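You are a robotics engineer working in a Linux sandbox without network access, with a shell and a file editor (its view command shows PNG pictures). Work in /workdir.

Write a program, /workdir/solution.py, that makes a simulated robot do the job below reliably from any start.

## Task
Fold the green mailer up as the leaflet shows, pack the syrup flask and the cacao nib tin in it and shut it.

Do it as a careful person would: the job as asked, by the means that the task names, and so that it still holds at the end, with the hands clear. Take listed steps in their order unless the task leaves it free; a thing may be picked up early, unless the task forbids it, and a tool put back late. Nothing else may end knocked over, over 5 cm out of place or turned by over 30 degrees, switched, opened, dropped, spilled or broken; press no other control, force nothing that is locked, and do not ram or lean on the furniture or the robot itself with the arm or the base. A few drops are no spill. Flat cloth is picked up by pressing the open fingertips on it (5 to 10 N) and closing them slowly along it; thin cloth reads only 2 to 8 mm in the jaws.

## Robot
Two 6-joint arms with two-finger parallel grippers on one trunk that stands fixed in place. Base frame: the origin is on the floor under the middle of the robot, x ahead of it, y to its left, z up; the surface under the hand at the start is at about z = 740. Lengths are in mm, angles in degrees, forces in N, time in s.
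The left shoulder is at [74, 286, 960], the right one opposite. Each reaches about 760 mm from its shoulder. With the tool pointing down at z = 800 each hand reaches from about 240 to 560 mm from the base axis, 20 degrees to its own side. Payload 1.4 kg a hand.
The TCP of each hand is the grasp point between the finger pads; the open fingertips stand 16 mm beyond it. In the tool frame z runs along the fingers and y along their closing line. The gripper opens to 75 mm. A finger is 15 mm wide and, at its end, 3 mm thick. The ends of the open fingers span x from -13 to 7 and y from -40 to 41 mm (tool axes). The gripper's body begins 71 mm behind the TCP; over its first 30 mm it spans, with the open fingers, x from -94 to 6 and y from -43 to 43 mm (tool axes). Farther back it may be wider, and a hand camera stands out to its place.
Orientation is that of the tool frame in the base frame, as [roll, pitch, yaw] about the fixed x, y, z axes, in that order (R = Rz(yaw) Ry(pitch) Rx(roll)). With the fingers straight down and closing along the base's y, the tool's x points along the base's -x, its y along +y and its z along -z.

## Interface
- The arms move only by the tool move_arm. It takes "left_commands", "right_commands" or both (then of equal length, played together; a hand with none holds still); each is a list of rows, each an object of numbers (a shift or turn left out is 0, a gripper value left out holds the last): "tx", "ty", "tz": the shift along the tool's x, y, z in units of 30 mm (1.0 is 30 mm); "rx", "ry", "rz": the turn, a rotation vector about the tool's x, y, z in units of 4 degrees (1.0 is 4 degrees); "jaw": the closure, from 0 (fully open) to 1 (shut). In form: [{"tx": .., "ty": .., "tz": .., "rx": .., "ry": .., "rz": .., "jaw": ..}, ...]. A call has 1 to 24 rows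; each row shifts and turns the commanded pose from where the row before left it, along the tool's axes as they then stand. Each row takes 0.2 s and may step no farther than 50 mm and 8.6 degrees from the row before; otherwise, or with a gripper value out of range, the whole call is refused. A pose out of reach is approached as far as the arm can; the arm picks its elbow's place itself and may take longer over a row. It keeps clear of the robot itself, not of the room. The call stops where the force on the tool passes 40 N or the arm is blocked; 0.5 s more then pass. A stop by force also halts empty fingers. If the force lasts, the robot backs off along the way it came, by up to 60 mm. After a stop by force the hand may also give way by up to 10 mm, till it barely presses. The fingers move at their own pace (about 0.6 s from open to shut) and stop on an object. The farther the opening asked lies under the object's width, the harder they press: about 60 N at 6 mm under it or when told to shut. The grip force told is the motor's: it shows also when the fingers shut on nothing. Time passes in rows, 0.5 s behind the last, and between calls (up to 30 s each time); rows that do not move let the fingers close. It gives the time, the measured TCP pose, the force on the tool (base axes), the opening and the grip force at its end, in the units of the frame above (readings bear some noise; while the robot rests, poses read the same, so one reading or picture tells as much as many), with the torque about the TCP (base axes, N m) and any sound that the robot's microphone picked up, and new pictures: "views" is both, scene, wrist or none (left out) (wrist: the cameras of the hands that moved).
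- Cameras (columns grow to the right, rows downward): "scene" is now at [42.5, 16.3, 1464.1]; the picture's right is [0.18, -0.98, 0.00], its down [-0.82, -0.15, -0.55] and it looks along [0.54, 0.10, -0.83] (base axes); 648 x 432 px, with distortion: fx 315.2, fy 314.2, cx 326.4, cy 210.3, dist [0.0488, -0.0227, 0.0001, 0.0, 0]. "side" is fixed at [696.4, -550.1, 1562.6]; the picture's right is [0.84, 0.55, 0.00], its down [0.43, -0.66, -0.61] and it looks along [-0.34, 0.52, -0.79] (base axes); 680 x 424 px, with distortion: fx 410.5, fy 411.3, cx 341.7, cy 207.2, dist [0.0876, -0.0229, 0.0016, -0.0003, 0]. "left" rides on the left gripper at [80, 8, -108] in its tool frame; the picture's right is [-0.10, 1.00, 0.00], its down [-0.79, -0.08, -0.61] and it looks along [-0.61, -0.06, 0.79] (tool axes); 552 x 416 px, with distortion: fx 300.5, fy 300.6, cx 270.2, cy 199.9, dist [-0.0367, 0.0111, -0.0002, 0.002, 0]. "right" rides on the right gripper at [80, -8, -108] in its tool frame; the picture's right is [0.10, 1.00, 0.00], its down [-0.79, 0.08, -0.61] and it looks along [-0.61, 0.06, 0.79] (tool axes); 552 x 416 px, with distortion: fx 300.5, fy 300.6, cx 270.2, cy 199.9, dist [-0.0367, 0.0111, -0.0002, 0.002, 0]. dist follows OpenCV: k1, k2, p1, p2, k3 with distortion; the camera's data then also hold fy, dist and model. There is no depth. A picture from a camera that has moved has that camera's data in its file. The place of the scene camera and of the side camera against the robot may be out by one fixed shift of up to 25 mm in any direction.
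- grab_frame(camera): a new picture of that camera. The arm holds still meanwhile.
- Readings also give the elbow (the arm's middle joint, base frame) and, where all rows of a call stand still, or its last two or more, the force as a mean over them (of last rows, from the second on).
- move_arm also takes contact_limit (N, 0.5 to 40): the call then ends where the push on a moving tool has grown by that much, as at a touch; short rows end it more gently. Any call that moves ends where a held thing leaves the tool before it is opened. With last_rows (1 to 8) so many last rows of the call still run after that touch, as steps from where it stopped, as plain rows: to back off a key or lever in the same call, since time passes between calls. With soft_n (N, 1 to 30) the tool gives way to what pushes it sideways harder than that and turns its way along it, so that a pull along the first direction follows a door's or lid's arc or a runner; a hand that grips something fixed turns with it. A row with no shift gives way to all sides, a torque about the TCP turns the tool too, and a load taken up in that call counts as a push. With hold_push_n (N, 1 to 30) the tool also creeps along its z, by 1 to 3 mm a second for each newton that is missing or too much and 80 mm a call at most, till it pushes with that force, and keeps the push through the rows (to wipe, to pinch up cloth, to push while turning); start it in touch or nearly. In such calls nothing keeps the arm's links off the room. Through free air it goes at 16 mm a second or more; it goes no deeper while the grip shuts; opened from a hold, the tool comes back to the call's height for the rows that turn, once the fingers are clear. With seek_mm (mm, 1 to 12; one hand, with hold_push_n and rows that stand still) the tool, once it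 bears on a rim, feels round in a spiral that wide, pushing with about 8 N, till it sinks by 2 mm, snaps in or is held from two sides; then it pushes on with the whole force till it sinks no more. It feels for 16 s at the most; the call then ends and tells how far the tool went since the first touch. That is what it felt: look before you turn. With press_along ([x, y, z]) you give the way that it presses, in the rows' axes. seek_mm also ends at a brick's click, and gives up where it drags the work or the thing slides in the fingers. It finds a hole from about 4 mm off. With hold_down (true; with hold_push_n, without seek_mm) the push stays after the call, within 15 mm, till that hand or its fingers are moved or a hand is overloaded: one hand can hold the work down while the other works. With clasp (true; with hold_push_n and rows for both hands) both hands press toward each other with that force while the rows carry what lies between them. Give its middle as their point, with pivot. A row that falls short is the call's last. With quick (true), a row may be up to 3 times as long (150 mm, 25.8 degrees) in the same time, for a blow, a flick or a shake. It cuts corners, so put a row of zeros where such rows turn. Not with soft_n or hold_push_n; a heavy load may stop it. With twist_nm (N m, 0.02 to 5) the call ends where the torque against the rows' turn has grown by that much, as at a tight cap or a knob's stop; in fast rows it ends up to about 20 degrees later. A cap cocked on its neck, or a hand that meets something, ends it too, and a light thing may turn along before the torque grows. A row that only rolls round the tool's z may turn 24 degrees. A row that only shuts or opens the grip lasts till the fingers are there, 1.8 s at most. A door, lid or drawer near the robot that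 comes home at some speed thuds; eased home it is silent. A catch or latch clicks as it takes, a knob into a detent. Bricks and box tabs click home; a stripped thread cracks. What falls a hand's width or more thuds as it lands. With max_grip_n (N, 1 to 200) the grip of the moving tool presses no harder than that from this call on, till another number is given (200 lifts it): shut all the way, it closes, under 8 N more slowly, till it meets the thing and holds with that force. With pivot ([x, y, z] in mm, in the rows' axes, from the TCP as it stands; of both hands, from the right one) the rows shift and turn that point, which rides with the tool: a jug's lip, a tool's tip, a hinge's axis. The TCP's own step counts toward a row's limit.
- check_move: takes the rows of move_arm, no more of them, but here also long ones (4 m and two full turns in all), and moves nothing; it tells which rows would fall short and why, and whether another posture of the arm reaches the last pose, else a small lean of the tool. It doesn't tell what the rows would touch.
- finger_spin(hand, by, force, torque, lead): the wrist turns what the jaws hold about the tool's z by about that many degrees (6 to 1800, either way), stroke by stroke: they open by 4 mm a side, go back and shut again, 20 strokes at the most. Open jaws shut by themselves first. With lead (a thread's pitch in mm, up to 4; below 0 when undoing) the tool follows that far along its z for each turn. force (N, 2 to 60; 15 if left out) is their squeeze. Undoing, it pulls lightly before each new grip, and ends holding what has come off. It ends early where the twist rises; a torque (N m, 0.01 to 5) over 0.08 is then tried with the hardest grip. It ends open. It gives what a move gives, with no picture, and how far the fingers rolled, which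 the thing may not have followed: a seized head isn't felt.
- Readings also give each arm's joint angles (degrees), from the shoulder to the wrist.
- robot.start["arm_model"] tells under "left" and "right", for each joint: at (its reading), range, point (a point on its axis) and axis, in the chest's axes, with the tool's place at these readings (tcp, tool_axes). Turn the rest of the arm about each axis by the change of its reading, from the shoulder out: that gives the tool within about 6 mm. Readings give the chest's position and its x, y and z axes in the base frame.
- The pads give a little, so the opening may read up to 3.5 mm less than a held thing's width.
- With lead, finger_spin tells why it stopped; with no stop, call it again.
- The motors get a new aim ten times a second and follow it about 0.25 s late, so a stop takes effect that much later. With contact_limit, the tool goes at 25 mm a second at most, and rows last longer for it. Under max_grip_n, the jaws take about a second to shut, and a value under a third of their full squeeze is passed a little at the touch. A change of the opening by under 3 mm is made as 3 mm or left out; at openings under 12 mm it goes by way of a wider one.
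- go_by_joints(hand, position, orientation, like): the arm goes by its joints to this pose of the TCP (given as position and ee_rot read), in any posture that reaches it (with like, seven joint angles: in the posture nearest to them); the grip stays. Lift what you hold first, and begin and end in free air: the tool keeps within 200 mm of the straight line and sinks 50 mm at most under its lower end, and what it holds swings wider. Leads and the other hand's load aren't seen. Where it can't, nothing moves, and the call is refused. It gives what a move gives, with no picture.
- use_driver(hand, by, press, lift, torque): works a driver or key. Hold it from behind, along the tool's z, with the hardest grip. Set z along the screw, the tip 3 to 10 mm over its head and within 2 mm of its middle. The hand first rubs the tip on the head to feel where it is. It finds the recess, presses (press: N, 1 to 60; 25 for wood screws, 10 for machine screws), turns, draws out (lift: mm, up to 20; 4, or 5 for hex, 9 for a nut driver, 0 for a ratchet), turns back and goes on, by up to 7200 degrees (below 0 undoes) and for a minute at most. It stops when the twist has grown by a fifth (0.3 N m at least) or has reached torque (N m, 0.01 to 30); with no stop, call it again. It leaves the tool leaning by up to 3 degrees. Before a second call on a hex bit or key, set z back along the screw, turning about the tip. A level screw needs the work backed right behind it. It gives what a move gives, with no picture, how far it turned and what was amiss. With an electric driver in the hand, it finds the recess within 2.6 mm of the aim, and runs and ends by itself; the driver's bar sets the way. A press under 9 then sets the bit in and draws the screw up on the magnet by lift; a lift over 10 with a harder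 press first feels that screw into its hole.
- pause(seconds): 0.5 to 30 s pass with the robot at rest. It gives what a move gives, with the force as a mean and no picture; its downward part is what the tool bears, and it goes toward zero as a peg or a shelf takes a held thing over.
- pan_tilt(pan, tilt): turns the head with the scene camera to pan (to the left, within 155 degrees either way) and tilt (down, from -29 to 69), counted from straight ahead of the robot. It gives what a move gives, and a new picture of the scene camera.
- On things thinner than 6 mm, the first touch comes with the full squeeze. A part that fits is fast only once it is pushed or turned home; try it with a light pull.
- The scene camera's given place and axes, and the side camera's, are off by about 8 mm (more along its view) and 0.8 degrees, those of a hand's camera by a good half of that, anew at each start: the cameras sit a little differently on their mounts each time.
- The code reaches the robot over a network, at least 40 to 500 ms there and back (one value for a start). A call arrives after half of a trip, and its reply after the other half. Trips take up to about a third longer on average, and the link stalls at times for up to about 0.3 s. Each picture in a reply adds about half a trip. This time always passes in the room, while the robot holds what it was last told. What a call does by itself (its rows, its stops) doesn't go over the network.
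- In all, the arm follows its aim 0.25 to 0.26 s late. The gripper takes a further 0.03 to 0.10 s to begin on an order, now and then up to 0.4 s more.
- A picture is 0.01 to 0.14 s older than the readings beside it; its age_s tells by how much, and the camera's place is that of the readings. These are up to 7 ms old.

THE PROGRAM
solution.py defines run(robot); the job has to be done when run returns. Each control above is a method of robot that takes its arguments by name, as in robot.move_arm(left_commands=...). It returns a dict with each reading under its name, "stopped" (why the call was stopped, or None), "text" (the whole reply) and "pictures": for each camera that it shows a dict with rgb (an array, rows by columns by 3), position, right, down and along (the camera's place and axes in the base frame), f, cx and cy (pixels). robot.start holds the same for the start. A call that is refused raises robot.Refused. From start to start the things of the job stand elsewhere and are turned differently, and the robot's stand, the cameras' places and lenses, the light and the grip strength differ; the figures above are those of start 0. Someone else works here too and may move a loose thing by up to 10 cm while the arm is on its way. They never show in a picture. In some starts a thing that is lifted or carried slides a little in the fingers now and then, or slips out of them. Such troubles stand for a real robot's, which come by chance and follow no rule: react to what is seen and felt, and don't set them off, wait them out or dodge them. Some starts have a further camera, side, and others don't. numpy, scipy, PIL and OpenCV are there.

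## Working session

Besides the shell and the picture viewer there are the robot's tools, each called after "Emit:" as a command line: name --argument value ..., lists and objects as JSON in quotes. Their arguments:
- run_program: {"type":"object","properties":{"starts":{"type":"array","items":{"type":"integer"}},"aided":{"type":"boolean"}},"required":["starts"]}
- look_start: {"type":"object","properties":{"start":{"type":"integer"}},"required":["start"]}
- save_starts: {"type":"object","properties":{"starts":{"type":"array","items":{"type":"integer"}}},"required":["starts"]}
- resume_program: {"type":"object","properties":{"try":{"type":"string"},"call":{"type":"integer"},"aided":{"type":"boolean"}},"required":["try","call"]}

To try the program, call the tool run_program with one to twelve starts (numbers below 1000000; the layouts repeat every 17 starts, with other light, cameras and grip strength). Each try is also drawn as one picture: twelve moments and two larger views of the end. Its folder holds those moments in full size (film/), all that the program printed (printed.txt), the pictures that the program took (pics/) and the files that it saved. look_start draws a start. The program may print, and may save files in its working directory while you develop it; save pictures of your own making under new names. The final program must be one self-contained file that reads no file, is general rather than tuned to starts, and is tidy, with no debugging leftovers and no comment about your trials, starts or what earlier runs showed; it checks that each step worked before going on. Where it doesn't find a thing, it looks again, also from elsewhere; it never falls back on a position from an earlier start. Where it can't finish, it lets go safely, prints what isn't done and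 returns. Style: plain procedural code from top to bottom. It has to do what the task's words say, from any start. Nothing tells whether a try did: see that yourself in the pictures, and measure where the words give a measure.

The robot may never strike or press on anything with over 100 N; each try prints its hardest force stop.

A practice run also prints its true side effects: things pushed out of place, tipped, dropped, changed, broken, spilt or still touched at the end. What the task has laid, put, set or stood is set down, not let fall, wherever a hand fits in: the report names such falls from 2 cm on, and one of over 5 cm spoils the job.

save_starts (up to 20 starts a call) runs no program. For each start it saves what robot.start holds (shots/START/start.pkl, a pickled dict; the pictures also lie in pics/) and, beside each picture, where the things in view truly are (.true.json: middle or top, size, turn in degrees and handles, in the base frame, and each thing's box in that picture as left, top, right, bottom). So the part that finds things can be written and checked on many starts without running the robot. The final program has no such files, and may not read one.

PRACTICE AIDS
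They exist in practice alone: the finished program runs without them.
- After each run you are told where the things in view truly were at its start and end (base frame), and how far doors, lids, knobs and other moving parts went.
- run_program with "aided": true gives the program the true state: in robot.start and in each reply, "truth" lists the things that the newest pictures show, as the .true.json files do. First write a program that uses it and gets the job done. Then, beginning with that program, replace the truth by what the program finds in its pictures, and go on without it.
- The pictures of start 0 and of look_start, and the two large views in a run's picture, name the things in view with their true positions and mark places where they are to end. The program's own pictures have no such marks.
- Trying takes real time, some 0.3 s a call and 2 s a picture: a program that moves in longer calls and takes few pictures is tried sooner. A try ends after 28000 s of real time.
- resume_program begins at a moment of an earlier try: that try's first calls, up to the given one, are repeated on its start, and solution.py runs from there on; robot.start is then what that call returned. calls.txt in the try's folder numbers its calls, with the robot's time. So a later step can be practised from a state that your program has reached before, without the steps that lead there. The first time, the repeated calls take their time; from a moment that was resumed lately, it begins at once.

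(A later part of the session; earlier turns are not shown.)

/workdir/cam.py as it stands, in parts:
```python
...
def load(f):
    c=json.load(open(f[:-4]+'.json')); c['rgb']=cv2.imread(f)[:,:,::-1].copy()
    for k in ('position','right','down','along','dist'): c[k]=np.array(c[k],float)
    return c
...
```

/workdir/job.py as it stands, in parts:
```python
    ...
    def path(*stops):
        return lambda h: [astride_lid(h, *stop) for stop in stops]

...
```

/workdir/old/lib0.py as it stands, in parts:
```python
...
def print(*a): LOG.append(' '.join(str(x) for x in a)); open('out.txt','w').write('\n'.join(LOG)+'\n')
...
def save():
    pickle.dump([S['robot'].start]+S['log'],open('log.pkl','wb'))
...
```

```bash
cd /workdir; cat mailer.py eyes.py; cat harness.py mk.py
```

```text
# ---------------------------------------------------------------- the mailer

# each panel's parent, a point of its crease, the way it extends from there and its corners, in the flat blank
PANELS = {
    'base': (None, (0, 0), (0, 0), [(-93.2, -56.5), (93.2, -56.5), (93.2, 56.5), (-93.2, 56.5)]),
    'front': ('base', (0, -56.5), (0, -1), [(-90, -124.6), (90, -124.6), (90, -56.5), (-90, -56.5)]),
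    'back': ('base', (0, 56.5), (0, 1), [(-90, 56.5), (90, 56.5), (90, 125.6), (-90, 125.6)]),
    'lid': ('back', (0, 125.6), (0, 1), [(-82, 125.6), (82, 125.6), (82, 235.3), (-82, 235.3)]),
    'tuck': ('lid', (0, 235.3), (0, 1), [(-77.7, 235.3), (77.7, 235.3), (77.7, 283), (72, 293), (60, 297.3),
                                         (-60, 297.3), (-72, 293), (-77.7, 283)])}
for which in HANDS:
    for part, parent, corners in (
            (' wall', 'base', [(93.2, 57.2), (93.2, -57.2), (162.3, -57.2), (162.3, 57.2)]),
            (' top', which + ' wall', [(162.3, 53.2), (162.3, -53.2), (169, -53.2), (169, 53.2)]),
            (' lining', which + ' top', [(169, 53.2), (169, -53.2), (236.5, -50.8), (236.5, 50.8)]),
            (' front ear', 'front', [(90, -58.8), (90, -122.5), (120, -121), (143, -108), (143, -59.5)]),
            (' back ear', 'back', [(90, 58.8), (90, 122.5), (120, 121), (143, 108), (143, 59.5)]),
            (' wing', 'lid', [(82, 127), (82, 229), (142.5, 207.5), (142.5, 174), (125, 148.7), (104, 133)])):
        PANELS[which + part] = (parent, (-side(which) * corners[0][0], 0), (-side(which), 0),
                                [(-side(which) * x, y) for x, y in corners])


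def panel(name, folds):
    """The pose that takes the flat blank to where this panel is, given the angles of the creases."""
    parent, point, way, _ = PANELS[name]
    if parent is None:
        return np.zeros(3), np.eye(3)
    point, R = vec(*point, CARD / 2), rv(vec(way[1], -way[0], 0) * folds.get(name, 0))
    return compose(panel(parent, folds), (point - R @ point, R))


def on(name, folds, point):
    p, R = panel(name, folds)
    return p + R @ vec(*point)


def cut_sides(name):
    """The sides of a panel that are cut edges, not creases."""
    corners = np.array(PANELS[name][3])
    creases = [(point, way) for key, (parent, point, way, _) in PANELS.items() if parent and name in (key, parent)]
    pairs = [[k, (k + 1) % len(corners)] for k in range(len(corners))]
    return [pair for pair in pairs if all(abs((corners[pair] - point) @ way).max() > .1 for point, way in creases)]


CUTS = {name: cut_sides(name) for name in PANELS}
SLOTS = np.array([[(x * u, y * v, CARD) for u, v in ((85.3, 17.5), (90, 17.5), (90, 41), (85.3, 41))]
                  for x in (1, -1) for y in (1, -1)])


def ori(hand, yaw=0, out=0, back=0):
    """Fingers down in the mailer's axes: yaw 0 has the camera to the front, 90 to the hand's own side;
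    the hand leans out to that side and back toward the robot."""
    s = side(hand)
    return rv([back, -s * out, 0]) @ rot(2, 90 - s * yaw) @ DOWN


def at(p, R, push=(0, 0, 0), point=(0, 0, 0), twist=(0, 0, 0)):
    """A spot given in the mailer's axes."""
    axes = S['box'][1]
    return spot(compose(S['box'], (vec(*p), R)), axes @ vec(*push), point, axes @ vec(*twist))


def local(pose):
    return compose(invert(S['box']), pose)


# ---------------------------------------------------------------- seeing the mailer

PLATE = [(170, -400, 893), (170, 400, 893), (-100, 400, 893), (-100, -400, 893)]
View = namedtuple('View', 'picture pose colours green known')


def balanced(picture):
    """The picture with the table top made white."""
    rgb = cv2.GaussianBlur(picture['rgb'].astype(np.float32), (0, 0), .5)
    light = rgb.min(2)
    return rgb / np.median(rgb[light >= np.percentile(light, 80)], 0)


def warm(colours):
    red, green, blue = np.moveaxis(colours, 2, 0)
    return (red - blue > .22 * (red + blue) + .015) & (red > 1.1 * green)


def view_of(picture, pose):
    """How much of each pixel is green card, and which pixels the robot does not hide."""
    colours, square = balanced(picture), np.ones((3, 3), np.uint8)
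    excess = colours[..., 1] - colours[..., 0]
    tint = excess / (colours[..., 1] + colours[..., 0] + .03)
    pure = np.clip((tint / np.median(np.r_[.25, tint[tint > .12]]) - .3) / .45, 0, 1)
    wide = np.ones((5, 5), np.uint8)
    share = np.clip(1.12 * excess / np.maximum(cv2.dilate(cv2.blur(excess, (3, 3)), wide), .05), 0, 1)
    green = np.maximum(pure, share * cv2.dilate(pure, wide)) * (colours[..., 2] < 1.08 * colours[..., 1] + .02)
    links, hands = np.zeros((2, *green.shape), np.uint8)
    for h in HANDS:
        tips, _, joints, _ = (value[0] for value in chain(h, ik(h, reading(h))[0]))
        for mask, a, b, width in ((links, joints[1], joints[2], 100), (links, joints[2], joints[3], 95),
                                  (hands, joints[3], tips, 280)):
            depth = ((a + b) / 2 - pose[0]) @ pose[1][:, 2]
            if depth > 150:
                cv2.line(mask, *np.int32(project(picture, pose, [a, b])).tolist(), 1, int(picture['f'] * width / depth))
    cv2.fillConvexPoly(links, np.int32(project(picture, pose, PLATE)), 1)
    dark = hands & (colours.max(2) < .52) & (pure < .3) & ~warm(colours)
    dark = cv2.morphologyEx(dark, cv2.MORPH_OPEN, np.ones((4, 4), np.uint8))
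    return View(picture, pose, colours, green, np.float32(links | cv2.dilate(dark, square, iterations=2) == 0))


def drawn(view, place, folds, window):
    """The mailer's green faces as they would show in a window (left, top, width, height) of a view."""
    pose = compose(invert(box_frame(place)), view.pose)
    canvas, slabs = np.zeros((window[3] * 3, window[2] * 3), np.uint8), []
    for name, (_, _, _, corners) in PANELS.items():
        p, R = panel(name, folds)
        heights = (0, CARD) if (pose[0] - p) @ R[:, 2] > CARD / 2 else (CARD, 0)
        slabs.append((name, np.array([[(x, y, z) for x, y in corners] for z in heights]) @ R.T + p))

    def pixels(points):
        return np.int32((project(view.picture, pose, points) - window[:2] + 1 / 3) * 48)

    for name, slab in sorted(slabs, key=lambda s: -norm(s[1].mean((0, 1)) - pose[0])):
        far, near = pixels(slab)
        cv2.fillConvexPoly(canvas, cv2.convexHull(np.vstack([far, near])), 255, 8, 4)
        for i, j in CUTS[name]:
            cv2.fillConvexPoly(canvas, np.array([far[i], far[j], near[j], near[i]]), 0, 8, 4)
        cv2.fillConvexPoly(canvas, near, 255, 8, 4)
        if name == 'base':
            cv2.fillPoly(canvas, list(pixels(SLOTS)), 0, 8, 4)
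    return np.float32(cv2.resize(canvas, window[2:], interpolation=cv2.INTER_AREA)) / 255


def search_mailer(view, place, folds, turns):
    """Where in the whole picture the mailer fits best."""
    signs, best = (2 * view.green - 1) * view.known, (-np.inf, None)
    size = signs.shape[::-1]
    for turn in turns:
        u, v = np.int32(project(view.picture, view.pose, vec(*place[:2], TABLE))).tolist()
        shape = drawn(view, place + [0, 0, turn], folds, (u - 150, v - 150, 300, 300))
        scores = cv2.filter2D(signs, -1, shape, anchor=(150, 150), borderType=cv2.BORDER_CONSTANT)
        if scores.max() > best[0]:
            best = scores.max(), vec(*on_table(view, np.unravel_index(scores.T.argmax(), size))[:2], place[2] + turn)
    return best[1]


def on_table(view, pixel, height=0):
    """The point of a level over the table that shows at a pixel."""
    ray = vec(0, 0, 1)
    for _ in range(6):
        ray[:2] += (pixel - project(view.picture, (np.zeros(3), np.eye(3)), ray * 100)) / view.picture['f']
    ray = view.pose[1] @ ray
    return view.pose[0] + ray * (TABLE + height - view.pose[0][2]) / ray[2]


def fit_mailer(view, place, folds, free=(), scan=()):
    """The mailer's place and the angles of the free creases that match a view best, and the share left amiss.
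    The creases in scan are tried through their whole range."""
    names = list(dict.fromkeys([*scan, *free]))
    reach = np.array([(x, y, z) for x in (-260, 260) for y in (-150, 320) for z in (0, 130)], float)
    corners = project(view.picture, compose(invert(box_frame(place)), view.pose), reach)
    low, high = (np.int32(np.clip(c, 0, view.green.shape[::-1])).tolist() for c in (corners.min(0), corners.max(0)))
    window = *low, high[0] - low[0], high[1] - low[1]
    green, known = (image[low[1]:high[1], low[0]:high[0]] for image in (view.green, view.known))
    x = vec(*place, *(folds.get(name, 0) for name in names))
    steps = vec(1.5, 1.5, .5, *[2.5] * len(names))
    most = vec(*[np.inf] * 3, *({'front': 94, 'back': 94, 'lid': 92}.get(name, 140) for name in names))

    def misses(y, blur):
        wrong = (drawn(view, y[:3], {**folds, **dict(zip(names, y[3:]))}, window) - green) * known
        return cv2.GaussianBlur(wrong, (0, 0), blur).ravel()

    for blur in (3, 1.5, .8):
        for k in range(3, 3 + len(scan) * (blur > 1)):
            trials = [np.r_[x[:k], angle, x[k + 1:]] for angle in (x[k], *np.arange(0, min(most[k], 121), 8))]
            x = min(trials, key=lambda y: norm(misses(y, .8)))
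        for _ in range(4):
            r = misses(x, blur)
            J = np.array([misses(x + d, blur) - misses(x - d, blur) for d in np.diag(steps)]).T / 2
            move_by = -np.linalg.solve(J.T @ J + .02 * np.eye(len(x)), J.T @ r)
            trials = [np.minimum(x + steps * np.clip(move_by * f, -6, 6), most) for f in (0, .5, 1, 2)]
            x = min(trials, key=lambda y: norm(misses(y, blur)))
            if abs(move_by).max() < .15:
                break
    folds = {**folds, **dict(zip(names, x[3:].tolist()))}
    shape = drawn(view, x[:3], folds, window) * known
    near_it = cv2.dilate(shape, np.ones((9, 9), np.uint8)) > .5
    return x[:3], folds, float((abs(misses(x, 1.2)).reshape(shape.shape)[near_it] > .5).sum() / (shape.sum() + 1))


# ---------------------------------------------------------------- seeing the flask and the tin

# length (without the flask's cap), width and height
ITEMS = {'syrup flask': vec(92, 52, 22), 'cacao nib tin': vec(80, 52, 20)}


def item_mask(view, name):
    """The pixels that have an item's colour."""
    red, _, blue = np.moveaxis(view.colours, 2, 0)
    return np.uint8(warm(view.colours) & ((red > .55) & (red - blue > .3) if name == 'syrup flask' else red < .62))


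def block(view, size, place, floor=0):
    """The outline in a view of a block that stands on the table."""
    corners = np.array([(x, y, z) for x in (-.5, .5) for y in (-.5, .5) for z in (0, 1)]) * size + [0, 0, floor]
    p, R = box_frame(place)
    return cv2.convexHull(np.float32(project(view.picture, view.pose, corners @ R.T + p)))[:, 0]


def find_item(view, name):
    """The place (x, y, turn) of an item that lies flat on the table, or None."""
    size, found = ITEMS[name], []
    red, green, blue = np.moveaxis(view.colours, 2, 0)
    stain = np.clip(2 * (red - blue) if name == 'syrup flask' else 1.7 - 2 * green - view.green, 0, 1)

    def contrasts(place, width):
        outline = block(view, size - [1, 1, 0], place)
        sides = np.roll(outline, -1, 0) - outline
        lengths = np.hypot(*sides.T)
        points = outline[:, None] + np.linspace(.1, .9, 9)[:, None] * sides[:, None]
        normals = (sides[:, ::-1] * [1, -1] / lengths[:, None])[:, None] * width
        steps = sample(stain, points - normals) - sample(stain, points + normals)
        return steps, sample(view.known, points) * lengths[:, None] / (9 * lengths.sum())

    def score(place, width):
        return -np.multiply(*contrasts(place, width)).sum()

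    mask = cv2.morphologyEx(item_mask(view, name), cv2.MORPH_CLOSE, np.ones((5, 5), np.uint8))
    for contour in cv2.findContours(mask, cv2.RETR_EXTERNAL, cv2.CHAIN_APPROX_NONE)[0]:
        place = vec(*on_table(view, np.float32(cv2.minAreaRect(contour)[0]), size[2] * .7)[:2], 0)
        area = cv2.contourArea(block(view, size, place))
        if not (150 < place[0] < 850 and abs(place[1]) < 750
                and .35 * area < cv2.contourArea(cv2.convexHull(contour)) < 1.5 * area):
            continue
        pixel = area ** .5 / 30
        place = min((place + [x, y, turn] for x in (-7, 0, 7) for y in (-7, 0, 7) for turn in range(-90, 90, 12)),
                    key=lambda guess: score(guess, 2 * pixel))
        for width in (1.6 * pixel, max(.9, .6 * pixel)):
            place = minimize(score, place, width, 'Nelder-Mead',
                             options=dict(initial_simplex=place + 3 * np.eye(4, 3), xatol=.2, fatol=.002)).x
        steps, weights = contrasts(place, max(1.2, pixel))
        found.append(((weights * (steps > .2)).sum(), place))
    sure, place = max(found, key=lambda f: f[0], default=(0, None))
    return place if sure > .62 else None


import pickle, time, zlib, base64, sys, traceback
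np.set_printoptions(precision=0, suppress=True, linewidth=250)
LAY=[(317,-108),(377,31),(287,2),(391,127),(297,15),(353,101),(321,-153),(277,-43),(375,32),(372,40),(376,-27),(455,-57),(361,14),(423,70),(329,-63),(365,48),(284,-37)]
CAP=1400; LOG=[]; CALLS=[0]; TRUE={}; SEEN={}; REC=[]; PICS=[0]
NAME={'front wall':'front','back wall':'back','lid':'lid','tuck flap':'tuck'}
for h_ in HANDS:
    for a_,b_ in (('outer wall','wall'),('wall top','top'),('inner wall','lining'),('front ear','front ear'),('back ear','back ear'),('lid wing','wing')): NAME[h_+' '+a_]=h_+' '+b_
def short(n): return n if ' ' not in n else n[0].upper()+''.join(w[0] for w in n.split()[1:]) if 'ear' in n else n[0].upper()+n.split()[1][:3]
def log(*a):
    with open('out.txt','a') as f: f.write(' '.join(str(x) for x in a)+'\n')
def iv(v): return '('+' '.join('%d'%round(x) for x in v)+')'
class Spy:
    def __init__(s,r): s.r=r; s.start=r.start
    def __getattr__(s,n):
        f=getattr(s.r,n)
        if n=='Refused': return f
        def g(**k):
            o=f(**k); CALLS[0]+=1
            if o.get('t',0)>s.start['t']+CAP: raise SystemError('time cap')
            for t in o.get('truth',[]):
                if 'now' in t and t['name'][13:] in NAME: TRUE[NAME[t['name'][13:]]]=round(t['now'])
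                elif t['name']=='green mailer': TRUE['box']=iv([*t['centre'],t['yaw'],t['tilt']])
                elif t['name'] in ITEMS: TRUE[t['name'][:5]]=iv([*t['centre'],t['yaw'],t['tilt']])
            if n=='go_by_joints':
                h=k['hand']; log(CALLS[0],'t%.0f'%o['t'],'RESEAT',h,*['%s %s'%(iv(reading(h,r)[0]-S['command'][h][0]),iv(rlog(reading(h,r)[1]@S['command'][h][1].T))) for r in (S['reply'],o)],o['stopped'])
            return o
        return g
def changes():
    o=['%s=%s'%(short(k),v) for k,v in TRUE.items() if v!=SEEN.get(k,0) and (isinstance(v,str) or abs(v-SEEN.get(k,0))>1)]
    SEEN.update({k:v for k,v in TRUE.items() if isinstance(v,str) or abs(v-SEEN.get(k,0))>1}); return ' '.join(o)
def caller():
    f=sys._getframe(2)
    while f and f.f_code.co_name in ('g','moved','move','go','go_both','play','near','make_up','pinches','rolled','<dictcomp>','track','insist','press_home','survey_at_home','pinch','<listcomp>','<lambda>','survey','survey_','scene_view','<genexpr>','wrist_view','find_item_'): f=f.f_back
    return '%s:%d'%(f.f_code.co_name,f.f_lineno-OFFSET)
play_=play
def play(spots,jaws,options):
    n=CALLS[0]; aims={h:path[-1] for h,path in spots.items()}
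    try: play_(spots,jaws,options)
    finally:
        if CALLS[0]>n: moved(aims,S['reply'])
def moved(k,o):
    parts=[]; B=S.get('box',(np.zeros(3),np.eye(3)))
    for h in HANDS:
        if h in k:
            p=here(h).p; d=B[1].T@(k[h].p-p)
            parts.append('%s%s lag%s F%s o%.0f'%(h[0],iv(B[1].T@(p-B[0])),iv(d),iv(B[1].T@vec(*o[h+'_ft_force'])),o[h+'_opening']))
            if 'sink_tabs' in caller(): parts[-1]=parts[-1][:parts[-1].rindex(' o')]+' o%.1f g%.0f'%(o[h+'_opening'],o[h+'_grasp_force'])
            if 'stand_end' in caller() or 'bear_on' in caller(): parts.append('stay %.1f '%S['prop']+'roll %.1f/%.1f'%tuple(np.degrees(np.arcsin((B[1].T@R)[2,1]*np.sign((B[1].T@R)[1,1]))) for R in (here(h).R,k[h].R)))
    log(CALLS[0],'t%.0f'%o['t'],caller(),*parts,'|',changes(),*['!! '+str(o[x])[:150] for x in ('heard','stopped') if o.get(x)],*(['!! SHORT '+re.search(r'\w+ hand out of reach.*',o['text'])[0][:260]] if 'as far as the arm can' in o['text'] else []))
lid_=lid_from_side
def lid_from_side():
    r=lid_(); log(CALLS[0],'  SIDE',round(r),'true',TRUE.get('lid'),TRUE.get('tuck'),'place',iv(REC[-1]['out'][0]),'amiss %.2f'%LAST[0]); return r
survey_,fit_,find_item_,attempt_,calibrate_,withdraw_,run_=survey,fit_mailer,find_item,attempt,calibrate,withdraw,run
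LAST=[None]
def fit_mailer(view,place,folds,free=(),scan=()):
    r=fit_(view,place,folds,free,scan); LAST[0]=r[2]
    REC.append(dict(call=CALLS[0],pose=view.pose,known=np.packbits(view.known>.5),place=place,folds=dict(folds),free=tuple(free),scan=tuple(scan),out=r,true=dict(TRUE),picture={k:v for k,v in view.picture.items() if k!='rgb'},jpg=cv2.imencode('.png',view.picture['rgb'])[1] if r[2]>9 else None))
    return r
def survey(*free,**k):
    t=time.process_time(); who=caller()
    try: return survey_(*free,**k)
    finally:
        names=list(dict.fromkeys([*k.get('scan',()),*free]))
        log(CALLS[0],'  SURVEY',who,iv(S['place']),'true',TRUE.get('box'),'amiss %.2f'%LAST[0],*['%s %.0f/%s'%(short(n),S['folds'].get(n,0),TRUE.get(n)) for n in names],'cpu %.1f'%(time.process_time()-t),'|',changes())
def find_item(view,name):
    r=find_item_(view,name); log(CALLS[0],'  ITEM',name,None if r is None else iv(r),'true',TRUE.get(name[:5])); return r
def calibrate(views,tips,*a):
    t=time.process_time(); r=calibrate_(views,tips,*a)
    log('  CAL',[len(v) for v in views.values()],[len(v) for v in tips.values()],iv(S['place']),'true',TRUE.get('box'),'cpu %.1f'%(time.process_time()-t)); return r
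def withdraw():
    log('  WITHDRAW',S['why'])
    for c in ('side','scene'):
        if c in S['robot'].start['pictures'] or c in S.get('cameras',()): S['robot'].grab_frame(camera=c)
    log(CALLS[0],'   ',changes()); withdraw_()
def plain(x):
    if isinstance(x,Spot): return ('Spot',*x)
    if isinstance(x,dict): return {k:plain(v) for k,v in x.items()}
    return x
def unplain(x):
    if isinstance(x,tuple) and x and isinstance(x[0],str) and x[0]=='Spot': return Spot(*x[1:])
    if isinstance(x,dict): return {k:unplain(v) for k,v in x.items()}
    return x
home_=survey_at_home; DONE=[]
def survey_at_home(*a,**k):
    global HOME
    key=TRUE0[0]
    if key in SHOVE and STAGE[0]-1==SHOVE[key][0] and not DONE:
        DONE.append(1); survey(*a,**k); keep=HOME; HOME=vec(*SHOVE[key][1]); log('  SHOVE',HOME)
        try: fetch_mailer()
        finally: HOME=keep
    return home_(*a,**k)
TRUE0=[None]
STAGE=[0]; FIRST=[0]
def attempt(step,*a):
    k=STAGE[0]; STAGE[0]+=1
    if k<FIRST[0] or k>UPTO: return True
    if k==FIRST[0] and ST:
        FRESH=dict(S)
        S.update(unplain(STATE[0]['S'])); TRUE.update(STATE[0]['true']); SEEN.update(TRUE); CALLS[0]=STATE[0]['calls']; S['reply']={**STATE[0]['reply'],'pictures':{}}; S.update(upright=FRESH['upright'],prop=FRESH['prop'])
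    S.setdefault('cameras',list(S['robot'].start.get('pictures',{})))
    state=dict(S=plain({x:v for x,v in S.items() if x not in('robot','reply')}),true=TRUE,calls=CALLS[0],stage=k,reply={x:v for x,v in S['reply'].items() if x not in('pictures','truth')})
    open('s%d.state'%k,'w').write(base64.b64encode(zlib.compress(pickle.dumps(state))).decode())
    log('== STAGE',k,step.__name__,*a,'call',CALLS[0],'t',S['reply']['t'],'real %.0f'%(time.time()-T0))
    def tried(*a):
        r=step(*a); log('== RESULT',k,step.__name__,r,'|',' '.join('%s=%s'%(short(n),v) for n,v in TRUE.items() if v)); return r
    try: return attempt_(tried,*a)
    finally: pickle.dump(REC,open('rec.pkl','wb'))
STATE=[]; T0=time.time()
def run(robot):
    spy=Spy(robot)
    for t in robot.start.get('truth',[]):
        if t['name']=='green mailer': TRUE0[0]=min(range(17),key=lambda j:norm(vec(*LAY[j])-t['centre'][:2]))
    if ST:
        states=[pickle.loads(zlib.decompress(base64.b64decode(s))) for s in ST]
        STATE.append(min(states,key=lambda s:sum(norm(vec(*s['reply'][h+'_joint angles'])-robot.start[h+'_joint angles']) for h in HANDS if h+'_joint angles' in robot.start)+abs(s['reply']['t']-robot.start['t'])))
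        FIRST[0]=STATE[0]['stage']; spy.start={**STATE[0]['reply'],'pictures':{h:dict(position=[0,0,0],right=[1,0,0],down=[0,1,0],along=[0,0,1]) for h in HANDS}}
    try: run_(spy)
    except Exception:
        log('CRASH',traceback.format_exc()); print('CRASH')
    log('== END t',S['reply']['t'],'real %.0f'%(time.time()-T0))
"""python3 mk.py [final] | [upto=K] [runs/xxx/sK.state ...]"""
import sys,py_compile
parts=[''.join(l for l in open(f) if not l.rstrip().endswith('# dev')) for f in ('arms.py','cams.py','mailer.py','eyes.py','job.py')]
src=''.join(parts)
if sys.argv[1:]!=['final']:
    upto=[int(a[5:]) for a in sys.argv[1:] if a.startswith('upto=')] or [99]
    off=''.join(parts[:4]).count('\n')
    src+='\nSHOVE=%s'%([a[6:] for a in sys.argv[1:] if a.startswith('shove=')] or ['{}'])[0]
    src+='\nOFFSET=%d; UPTO=%d\nST=%r\n'%(off,upto[0],[open(a).read() for a in sys.argv[1:] if a.endswith('.state')])+open('harness.py').read()+''.join(open(a[5:]).read() for a in sys.argv[1:] if a.startswith('hook='))
    open('job_built.py','w').write(parts[4])
open('solution.py','w').write(src); py_compile.compile('solution.py',doraise=True); print(src.count('\n'),'lines')
```

```bash
cd /workdir; cat cams.py rp.py sm.sh st.sh; cat /tmp/im.py; ls runs | tail -30
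```

```text
# ---------------------------------------------------------------- cameras

def camera_pose(picture):
    u, _, v = np.linalg.svd(np.column_stack([picture['right'], picture['down'], picture['along']]))
    return vec(*picture['position']), u @ v


def project(picture, pose, points):
    Y = (np.asarray(points, float) - pose[0]) @ pose[1]
    z = np.maximum(Y[..., 2], 5)
    x, y = Y[..., 0] / z, Y[..., 1] / z
    k1, k2, p1, p2, k3 = picture.get('dist', np.zeros(5))
    r = np.minimum(x * x + y * y, 2.5)
    g = 1 + r * (k1 + r * (k2 + r * k3))
    return np.stack([picture['f'] * (x * g + 2 * p1 * x * y + p2 * (r + 2 * x * x)) + picture['cx'],
                     picture.get('fy', picture['f']) * (y * g + p1 * (r + 2 * y * y) + 2 * p2 * x * y)
                     + picture['cy']], -1)


def sample(image, uv):
    return cv2.remap(image, np.float32(uv[..., 0]), np.float32(uv[..., 1]), cv2.INTER_LINEAR)


def mount(hand, x):
    p, R = S['mount'][hand]
    return p + x[15:18], rv(x[18:21]) @ R


HALF = np.array([(0, -114.6), (7, -117.5), (10, -124.6), (93, -124.6), (93, -122.5), (120, -121), (143, -108),
                 (143, -62), (140, -58.8), (93, -58.8), (93, -57.2), (163.5, -57.2), (163.5, -53.2), (235.7, -50.8),
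                 (235.7, 50.8), (163.5, 53.2), (163.5, 57.2), (93, 57.2), (93, 58.8), (140, 58.8), (143, 62),
                 (143, 108), (120, 121), (93, 122.5), (83, 127), (100, 131.7), (112.5, 138.3), (125, 148.7),
                 (135, 161), (142.5, 174), (142.5, 207.5), (83, 229), (83, 236), (77.7, 236), (77.7, 279),
                 (75.5, 288), (69, 295), (60, 297.3), (0, 297.3)], float)
OUTLINE = np.vstack([HALF, HALF[-2:0:-1] * [-1, 1]])


def rim(polygon, step=4.0):
    """Points along an anticlockwise polygon, and their outward normals."""
    points, normals = [], []
    for a, b in zip(polygon, np.roll(polygon, -1, 0)):
        n = int(norm(b - a) / step)
        for k in range(n):
            points.append([*(a + (b - a) * (k + .5) / n), 0])
            normals.append(unit([b[1] - a[1], a[0] - b[0], 0]))
    return np.array(points), np.array(normals)


def fit_flat(picture, pose, search=10):
    """The camera's pose against the flat blank, from the blank's outline, with its information matrix."""
    p, R = pose
    image = cv2.GaussianBlur(picture['rgb'].astype(np.float32), (0, 0), .7)
    red = image[..., 0].copy()
    green = np.float32((image[..., 1] > 1.15 * red) & (image[..., 1] > 40))
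    bright = np.float32((red > 100) & (image[..., 1] < 1.1 * red))
    edge, N = rim(OUTLINE)
    soft = cv2.GaussianBlur(green - bright, (0, 0), 3)
    turns = [R @ rv([a, b, 0]) for a in range(-search, search + 1) for b in range(-search, search + 1)]
    scores = [sample(soft, project(picture, (p, Q), np.stack([edge - 4 * N, edge + 4 * N]))) for Q in turns]
    R = turns[np.argmax([np.maximum(v[0], 0) @ np.maximum(-v[1], 0) for v in scores])]
    for reach in (14, 9, 5, 3, 3):
        P = edge + np.outer(((p - edge) * N).sum(1) < 0, [0, 0, CARD])
        uv = project(picture, (p, R), P)
        n = (project(picture, (p, R), P + np.cross([0, 0, 1], N)) - uv)[:, ::-1] * [1, -1]
        n *= (np.sign(((project(picture, (p, R), P + N) - uv) * n).sum(1)) / (np.hypot(*n.T) + 1e-9))[:, None]
        s = np.arange(-reach - 4, reach + 4.1, .5)
        lines = uv[:, None] + s[None, :, None] * n[:, None]
        values = sample(red, lines)
        slope = values[:, 9:-7] - values[:, 7:-9]
        good = slope * (sample(green, lines)[:, :-16] > .9) * (sample(bright, lines)[:, 16:] > .9)
        i = np.arange(len(P))
        k = np.clip(np.argmax(good * np.exp(-(s[8:-8] / reach) ** 2 / 2), 1), 1, good.shape[1] - 2)
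        ok = (good[i, k] > 12) & ((P - p) @ R[:, 2] > 30)
        if ok.sum() < 40:
            return None
        bend = np.minimum(slope[i, k - 1] - 2 * slope[i, k] + slope[i, k + 1], -1e-3)
        offset = s[8:-8][k] + .5 * np.clip(.5 * (slope[i, k - 1] - slope[i, k + 1]) / bend, -1, 1)
        found = uv + offset[:, None] * n

        def misses(x):
            d = project(picture, (p + x[:3], rv(x[3:]) @ R), P[ok]) - found[ok]
            return np.r_[(d * n[ok]).sum(1), x[:3] / 20, x[3:] / 5]

        fit = least_squares(misses, np.zeros(6), loss='cauchy', f_scale=reach / 4)
        p, R = p + fit.x[:3], rv(fit.x[3:]) @ R
    if np.median(abs(fit.fun)) > .7:
        return None
    spread = 2 * np.linalg.inv(fit.jac.T @ fit.jac) + np.diag([.5] * 3 + [.1] * 3) ** 2
    return dict(pose=(p, R), weight=np.linalg.cholesky(np.linalg.inv(spread)).T)


def fingertips(hand, reply):
    """Pairs of (point in the fingertip frame, its pixel) for the finger ends in a wrist picture."""
    picture, gap = reply['pictures'][hand], reply[hand + '_opening']
    pairs = []
    for y in ((-gap / 2 - 1, gap / 2 + 1) if gap > 20 else (0,)):
        point = vec(5.5, y, 0)
        u, v = np.int32(project(picture, S['mount'][hand], point)) - [45, 35]
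        patch = cv2.GaussianBlur(picture['rgb'][v:v + 80, u:u + 90, 1].astype(np.float32), (0, 0), .6)
        patch = cv2.resize(patch, None, fx=4, fy=4, interpolation=cv2.INTER_CUBIC)
        dark = np.percentile(patch[-40:], 12)
        level = (dark + np.percentile(patch[:60], 40)) / 2
        for _ in range(2):
            count, labels, stats, _ = cv2.connectedComponentsWithStats(np.uint8(patch < level))
            rooted = [k for k in range(1, count)
                      if stats[k, 1] + stats[k, 3] == len(patch) and 24 < stats[k, 1] < len(patch) - 24]
            if not rooted:
                break
            k = max(rooted, key=lambda j: stats[j, 4])
            top = stats[k, 1]
            columns = np.nonzero(labels[top:top + 10] == k)[1]
            above = patch[top - 20:top - 8, int(columns.mean())].mean()
            level = (patch[top + 10:top + 24, int(columns.mean())].mean() + above) / 2
        else:
            if np.ptp(columns) < 56 and above > 1.4 * dark:
                pairs.append((point, vec(u + (columns.mean() + .5) / 4 - .5, v + top / 4 - .5)))
    return pairs


def box_frame(x):
    return vec(x[0], x[1], TABLE), rot(2, x[2])


def calibrate(views, tips, lenses, guess, spread):
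    """Fit both arms' errors and the blank's place to wrist views of the blank and of the fingertips."""
    def unpack(y):
        arms = {h: ARM_MEAN + ARM_SPREAD * y[3 + 21 * k:24 + 21 * k] for k, h in enumerate(HANDS)}
        return guess + spread * y[:3], arms

    def misses(y):
        place, arms = unpack(y)
        out = []
        for h in HANDS:
            m = mount(h, arms[h])
            out += [(project(lenses[h], m, point) - pixel) / .7 for point, pixel in tips[h]]
            if views[h]:
                for view, *pose in zip(views[h], *true_poses(h, np.array([v['q'] for v in views[h]]), arms[h])):
                    p, R = compose(invert(box_frame(place)), compose(pose, m))
                    turn = np.degrees(cv2.Rodrigues(R @ view['pose'][1].T)[0][:, 0])
                    out.append(view['weight'] @ np.r_[p - view['pose'][0], turn])
        r = np.concatenate(out)
        return np.r_[y, r / (1 + r * r / 4) ** .25]

    fit = least_squares(misses, np.zeros(45))
    S['place'], S['arm'] = unpack(fit.x)
"""replay of recorded fits: fits(run) -> (rec, view)"""
exec(open('ot.py').read())
def fits(run,calls=None):
    R=pickle.load(open('runs/%s/rec.pkl'%run,'rb'))
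    files=[(f,json.load(open(f[:-4]+'.json'))) for f in sorted(glob.glob('runs/%s/pics/*.png'%run))]
    state(run,1); last=None; i=0
    for r in R:
        if r['call']!=last:
            j=i
            while j<len(files) and not (abs(files[j][1].get('age_s',-1)-r['picture'].get('age_s',0))<1e-6 and np.allclose(files[j][1]['along'],r['picture']['along'],atol=1e-3) and int(os.path.basename(files[j][0])[:3])>=r['call']-1): j+=1
            if j==len(files): continue
            i=j+1; f=files[j][0]; last=r['call']
        if calls and r['call'] not in calls: continue
        p=pic(f); v=view_of(p,r['pose'])
        yield r,v._replace(known=np.float32(np.unpackbits(r['known'])[:v.green.size].reshape(v.green.shape))),f
def calls_of(run,pattern):
    return [int(l.split()[0]) for l in open('runs/%s/out.txt'%run) if re.search(pattern,l)]
#!/bin/bash
for d in runs/$1_start*; do echo "--- ${d#*start}: $(grep -E '^== STAGE' $d/out.txt | awk '{printf "%s:%s ", $3, $(NF-4)}') $(awk '/^== STAGE/{s=$3} /WITHDRAW/{$1="";printf "[%s%s] ",s,substr($0,1,45)} /^== RESULT/{if($5!="True")printf "[%s %s] ",s,$5} /SHORT|CRASH/{printf "[%s %s %s] ",s,$3,"SHORT/CRASH"}' $d/out.txt)"; done
#!/bin/bash
# st.sh run first last [width]
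awk -v a="== STAGE $2 " -v b="== STAGE $(( $3 + 1 )) " 'index($0,a){p=1} index($0,b){p=0} p{print}' runs/$1/out.txt | sed 's/stand_end_walls/sew/; s/amiss/am/; s/cpu [0-9.]*//; s/  */ /g' | cut -c1-${4:-175}
import sys,re,glob,pickle,json,numpy as np,cv2,zlib,base64
from PIL import Image
sys.path.insert(0,'/workdir')
G={}; exec(''.join(open('/workdir/'+f).read() for f in ('arms.py','cams.py','mailer.py','eyes.py','job.py')),G)
tiles=[]
for d in sorted(glob.glob('/workdir/runs/061_start*')):
    if not glob.glob(d+'/s12.state'): continue
    rec=pickle.load(open(d+'/rec.pkl','rb')); out=d[-3:]
    row=[]
    for k in (10,11,12):
        c=pickle.loads(zlib.decompress(base64.b64decode(open(d+'/s%d.state'%k).read())))['calls']
        r=[r for r in rec if r['call']==c+1][0]
        rgb=np.array(Image.open(d+'/pics/%03d_scene.png'%(c+1)).convert('RGB')); pic=dict(r['picture'],rgb=rgb)
        v=G['View'](pic,r['pose'],G['balanced'](pic),None,None); place=r['out'][0]
        inside=np.zeros(rgb.shape[:2],np.uint8); poly=np.int32(G['block'](v,np.array([165,105,50.]),place)); cv2.fillConvexPoly(inside,poly,1)
        for n in G['ITEMS']:
            m=cv2.morphologyEx(G['item_mask'](v,n)&inside,cv2.MORPH_OPEN,np.ones((2,2),np.uint8))
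            out+=' %s %.2f'%(n[0],m.sum()/cv2.contourArea(G['block'](v,G['ITEMS'][n],place)))
        out+=' |'
        u,w=poly.mean(0).astype(int); row.append(cv2.resize(rgb[w-35:w+35,u-50:u+50],None,fx=2,fy=2,interpolation=cv2.INTER_CUBIC))
    tiles.append(np.hstack(row[1:])); print(out)
while len(tiles)%3: tiles.append(tiles[0]*0)
Image.fromarray(np.vstack([np.hstack(tiles[i:i+3]) for i in range(0,len(tiles),3)])).save('/workdir/v/in.png')
052_start177
052_start178
052_start179
052_start180
052_start182
052_start183
052_start185
052_start186
052_start187
052_start190
053_start151
054_start151
055_start151
056_start151
057_start151
058_start185
059_start185
060_start102
061_start191
061_start192
061_start193
061_start194
061_start195
061_start196
061_start197
061_start198
061_start199
061_start200
061_start201
061_start202
```

```bash
cd /workdir; cat > /tmp/im.py <<'EOF'
import sys,re,glob,pickle,json,os,numpy as np,cv2,zlib,base64
from PIL import Image
sys.path.insert(0,'/workdir')
G={}; exec(''.join(open('/workdir/'+f).read() for f in ('arms.py','cams.py','mailer.py','eyes.py','job.py')),G)
tiles=[]
for d in sorted(glob.glob('/workdir/runs/061_start*')):
    if not glob.glob(d+'/s12.state'): continue
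    rec=pickle.load(open(d+'/rec.pkl','rb')); out=d[-3:]
    files=[(f,json.load(open(f[:-4]+'.json'))) for f in sorted(glob.glob(d+'/pics/*scene.png'))]
    row=[]
    for k in (10,11,12):
        c=pickle.loads(zlib.decompress(base64.b64decode(open(d+'/s%d.state'%k).read())))['calls']
        r=[r for r in rec if r['call']==c+1][0]
        f=[f for f,j in files if abs(j.get('age_s',-1)-r['picture'].get('age_s',0))<1e-6 and int(os.path.basename(f)[:3])>=c][0]
        rgb=np.array(Image.open(f).convert('RGB')); pic=dict(r['picture'],rgb=rgb)
        v=G['View'](pic,r['pose'],G['balanced'](pic),None,None); place=r['out'][0]
        inside=np.zeros(rgb.shape[:2],np.uint8); poly=np.int32(G['block'](v,np.array([165,105,50.]),place)); cv2.fillConvexPoly(inside,poly,1)
        for n in G['ITEMS']:
            m=cv2.morphologyEx(G['item_mask'](v,n)&inside,cv2.MORPH_OPEN,np.ones((2,2),np.uint8))
            out+=' %s %.2f'%(n[0],m.sum()/cv2.contourArea(G['block'](v,G['ITEMS'][n],place)))
        w=G['warm'](v.colours)&(inside>0)
        out+=' med '+str(np.round(np.median(v.colours[w],0),2) if w.sum() else '')+' |'
        u,w=poly.mean(0).astype(int); row.append(cv2.resize(rgb[w-35:w+35,u-50:u+50],None,fx=3,fy=3,interpolation=cv2.INTER_CUBIC))
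    tiles.append(np.hstack(row[1:])); print(out)
while len(tiles)%3: tiles.append(tiles[0]*0)
Image.fromarray(np.vstack([np.hstack(tiles[i:i+3]) for i in range(0,len(tiles),3)])).save('/workdir/v/in.png')
EOF
python3 /tmp/im.py; ./st.sh 061_start193 10 11 200
```

```text
191 s 0.00 c 0.00 med  | s 0.22 c 0.12 med [0.73 0.54 0.23] | s 0.07 c 0.97 med [0.44 0.26 0.17] |
192 s 0.00 c 0.00 med  | s 0.22 c 0.11 med [0.78 0.57 0.23] | s 0.22 c 0.11 med [0.78 0.57 0.23] |
193 s 0.00 c 0.00 med  | s 0.00 c 0.00 med  | s 0.20 c 0.11 med [0.75 0.57 0.22] |
194 s 0.00 c 0.00 med  | s 0.24 c 0.12 med [0.76 0.56 0.23] | s 0.24 c 0.12 med [0.76 0.57 0.24] |
195 s 0.00 c 0.00 med  | s 0.24 c 0.11 med [0.77 0.57 0.19] | s 0.00 c 0.78 med [0.43 0.26 0.17] |
197 s 0.00 c 0.00 med  | s 0.27 c 0.10 med [0.79 0.57 0.21] | s 0.10 c 0.76 med [0.45 0.27 0.18] |
198 s 0.00 c 0.00 med  | s 0.21 c 0.13 med [0.74 0.57 0.24] | s 0.09 c 0.87 med [0.45 0.28 0.18] |
199 s 0.00 c 0.00 med  | s 0.26 c 0.11 med [0.83 0.58 0.21] | s 0.00 c 0.79 med [0.47 0.27 0.18] |
200 s 0.00 c 0.00 med  | s 0.25 c 0.12 med [0.73 0.54 0.21] | s 0.00 c 0.99 med [0.42 0.26 0.17] |
201 s 0.00 c 0.00 med  | s 0.20 c 0.13 med [0.74 0.53 0.23] | s 0.11 c 0.98 med [0.44 0.27 0.17] |
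202 s 0.00 c 0.00 med  | s 0.23 c 0.16 med [0.66 0.47 0.24] | s 0.16 c 0.82 med [0.51 0.3  0.2 ] |
== STAGE 10 pack syrup flask call 251 t 475.1 real 790
252 SURVEY pack:732 (376 4 -89) true (371 3 741 -90 0) am 0.00 | 
253 t477 park:21 l(-500 -137 212) lag(2 -3 -2) F(1 -2 -1) o0 r(501 -156 205) lag(1 3 5) F(-1 -2 -2) o44 | 
254 ITEM syrup flask (417 418 -43) true (424 411 751 -43 0)
255 t479 pick:717 l(-418 55 59) lag(4 -8 -4) F(0 -2 1) o75 | 
256 ITEM syrup flask (412 429 -43) true (424 411 751 -43 0)
257 t481 pick:722 l(-422 50 10) lag(1 -6 -2) F(0 0 1) o75 | 
258 t482 pick:722 l(-420 38 5) lag(0 -1 3) F(0 2 -2) o75 | 
259 t482 pick:722 l(-422 45 9) lag(1 -2 -1) F(0 0 1) o75 | 
260 t485 pick:725 l(-421 46 9) lag(0 -3 -1) F(0 0 0) o52 | syrup=(425 413 751 -43 0)
261 t486 pack:744 l(-419 42 48) lag(-1 1 5) F(0 0 -2) o52 | syrup=(423 412 790 -43 1)
262 t489 pack:745 l(-210 -3 54) lag(0 2 3) F(-1 1 -1) o52 | syrup=(371 205 796 -88 7)
263 SURVEY pack:746 (376 4 -89) true (371 3 741 -90 0) am 0.00 | 
264 t491 pack:747 l(-1 -9 103) lag(1 1 5) F(-3 -2 -2) o52 | syrup=(367 -5 845 -89 8)
265 t493 pack:748 l(-1 3 30) lag(1 0 0) F(0 1 0) o52 | box=(371 3 742 -90 1) syrup=(377 -3 770 -89 8)
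266 t494 pack:749 l(-4 1 17) lag(4 4 -3) F(-1 -2 4) o52 | box=(371 3 741 -90 0) syrup=(375 0 758 -89 7)
267 t495 pack:758 l(0 5 17) lag(0 0 -3) F(0 -1 1) o60 | box=(372 3 742 -89 0) syrup=(377 0 754 -89 0)
268 t498 pack:759 l(-214 -6 144) lag(-1 -7 -2) F(0 1 1) o60 | box=(372 3 741 -89 0)
269 t501 park:21 l(-335 -79 194) lag(-2 -2 1) F(0 -2 0) o60 | 
== RESULT 10 pack True | box=(372 3 741 -89 0) syrup=(377 0 754 -89 0) cacao=(292 -533 750 -60 0) Rlin=89 Rfe=90 Rtop=91 Rwal=90 Rbe=90 front=89 Llin=88 Ltop=91 Lbe=90 Lwal=90 Lwin=-1 Lfe=90 back=89 l
== STAGE 11 pack cacao nib tin call 270 t 501.1 real 824
271 SURVEY pack:732 (377 4 -89) true (372 3 741 -89 0) am 0.00 | 
272 t503 park:21 l(-498 -136 210) lag(-1 -2 0) F(1 -1 0) o60 | 
273 ITEM cacao nib tin (296 -532 -60) true (292 -533 750 -60 0)
274 t506 pick:717 r(535 -90 55) lag(-1 0 0) F(1 1 1) o75 | 
275 ITEM cacao nib tin (286 -540 -59) true (292 -533 750 -60 0)
276 t507 pick:722 r(541 -97 8) lag(-2 0 0) F(0 -1 0) o75 | 
277 t508 pick:722 r(541 -96 8) lag(-4 -2 0) F(1 1 -1) o75 | 
278 t509 pick:722 r(536 -101 5) lag(-1 1 3) F(1 1 0) o75 | 
279 t510 pick:722 r(537 -99 6) lag(0 2 2) F(-1 -1 0) o75 | 
280 t513 pick:725 r(539 -98 7) lag(-1 1 1) F(0 0 1) o52 | cacao=(294 -532 750 -60 0)
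281 t514 pack:744 r(536 -99 49) lag(2 2 4) F(0 0 -2) o52 | cacao=(294 -531 792 -60 1)
282 t517 pack:745 r(364 -7 51) lag(-154 9 4) F(-1 -2 0) o40 | cacao=(373 -402 750 5 0) !! stopped in row 15 (right hand): the held thing left the tool; the commanded pose is now the measured one
283 t518 pack:754 r(364 -10 111) lag(0 4 4) F(2 1 0) o20 | 
284 t522 pack:755 r(539 -94 34) lag(-2 -3 -1) F(1 -1 0) o0 | 
285 t524 pack:756 r(538 -95 11) lag(-1 -2 -3) F(0 0 0) o0 | 
 WITHDRAW stopped in row 15 (right hand): the held thing left the tool; the commanded pose is now the measured one
287 
288 t524 withdraw:937 r(538 -95 10) lag(0 0 0) F(0 -1 0) o0 | 
289 t526 withdraw:938 r(538 -95 10) lag(0 0 0) F(0 -1 0) o0 | 
290 t527 withdraw:939 r(524 -102 80) lag(0 3 4) F(1 0 -1) o0 | 
291 t528 withdraw:940 r(526 -99 160) lag(-1 0 5) F(0 0 0) o0 | 
292 t531 withdraw:942 r(343 -97 193) lag(-1 3 2) F(1 1 0) o0 | 
293 t532 RESEAT right (-2 -1 -1) (0 0 -1) (-2 -1 -1) (0 0 0) None
294 t533 withdraw:942 l(-338 -78 197) lag(0 -3 -2) F(-1 0 0) o60 | 
295 t534 RESEAT left (2 0 1) (0 0 0) (0 -1 0) (0 0 0) None
296 SURVEY pack:732 (377 4 -89) true (372 3 741 -89 0) am 0.00 | 
== RESULT 11 pack True | box=(372 3 741 -89 0) syrup=(377 0 754 -89 0) cacao=(373 -402 750 5 0) Rlin=89 Rfe=90 Rtop=91 Rwal=90 Rbe=90 front=89 Llin=88 Ltop=91 Lbe=90 Lwal=90 Lwin=-1 Lfe=90 back=89 lid
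```

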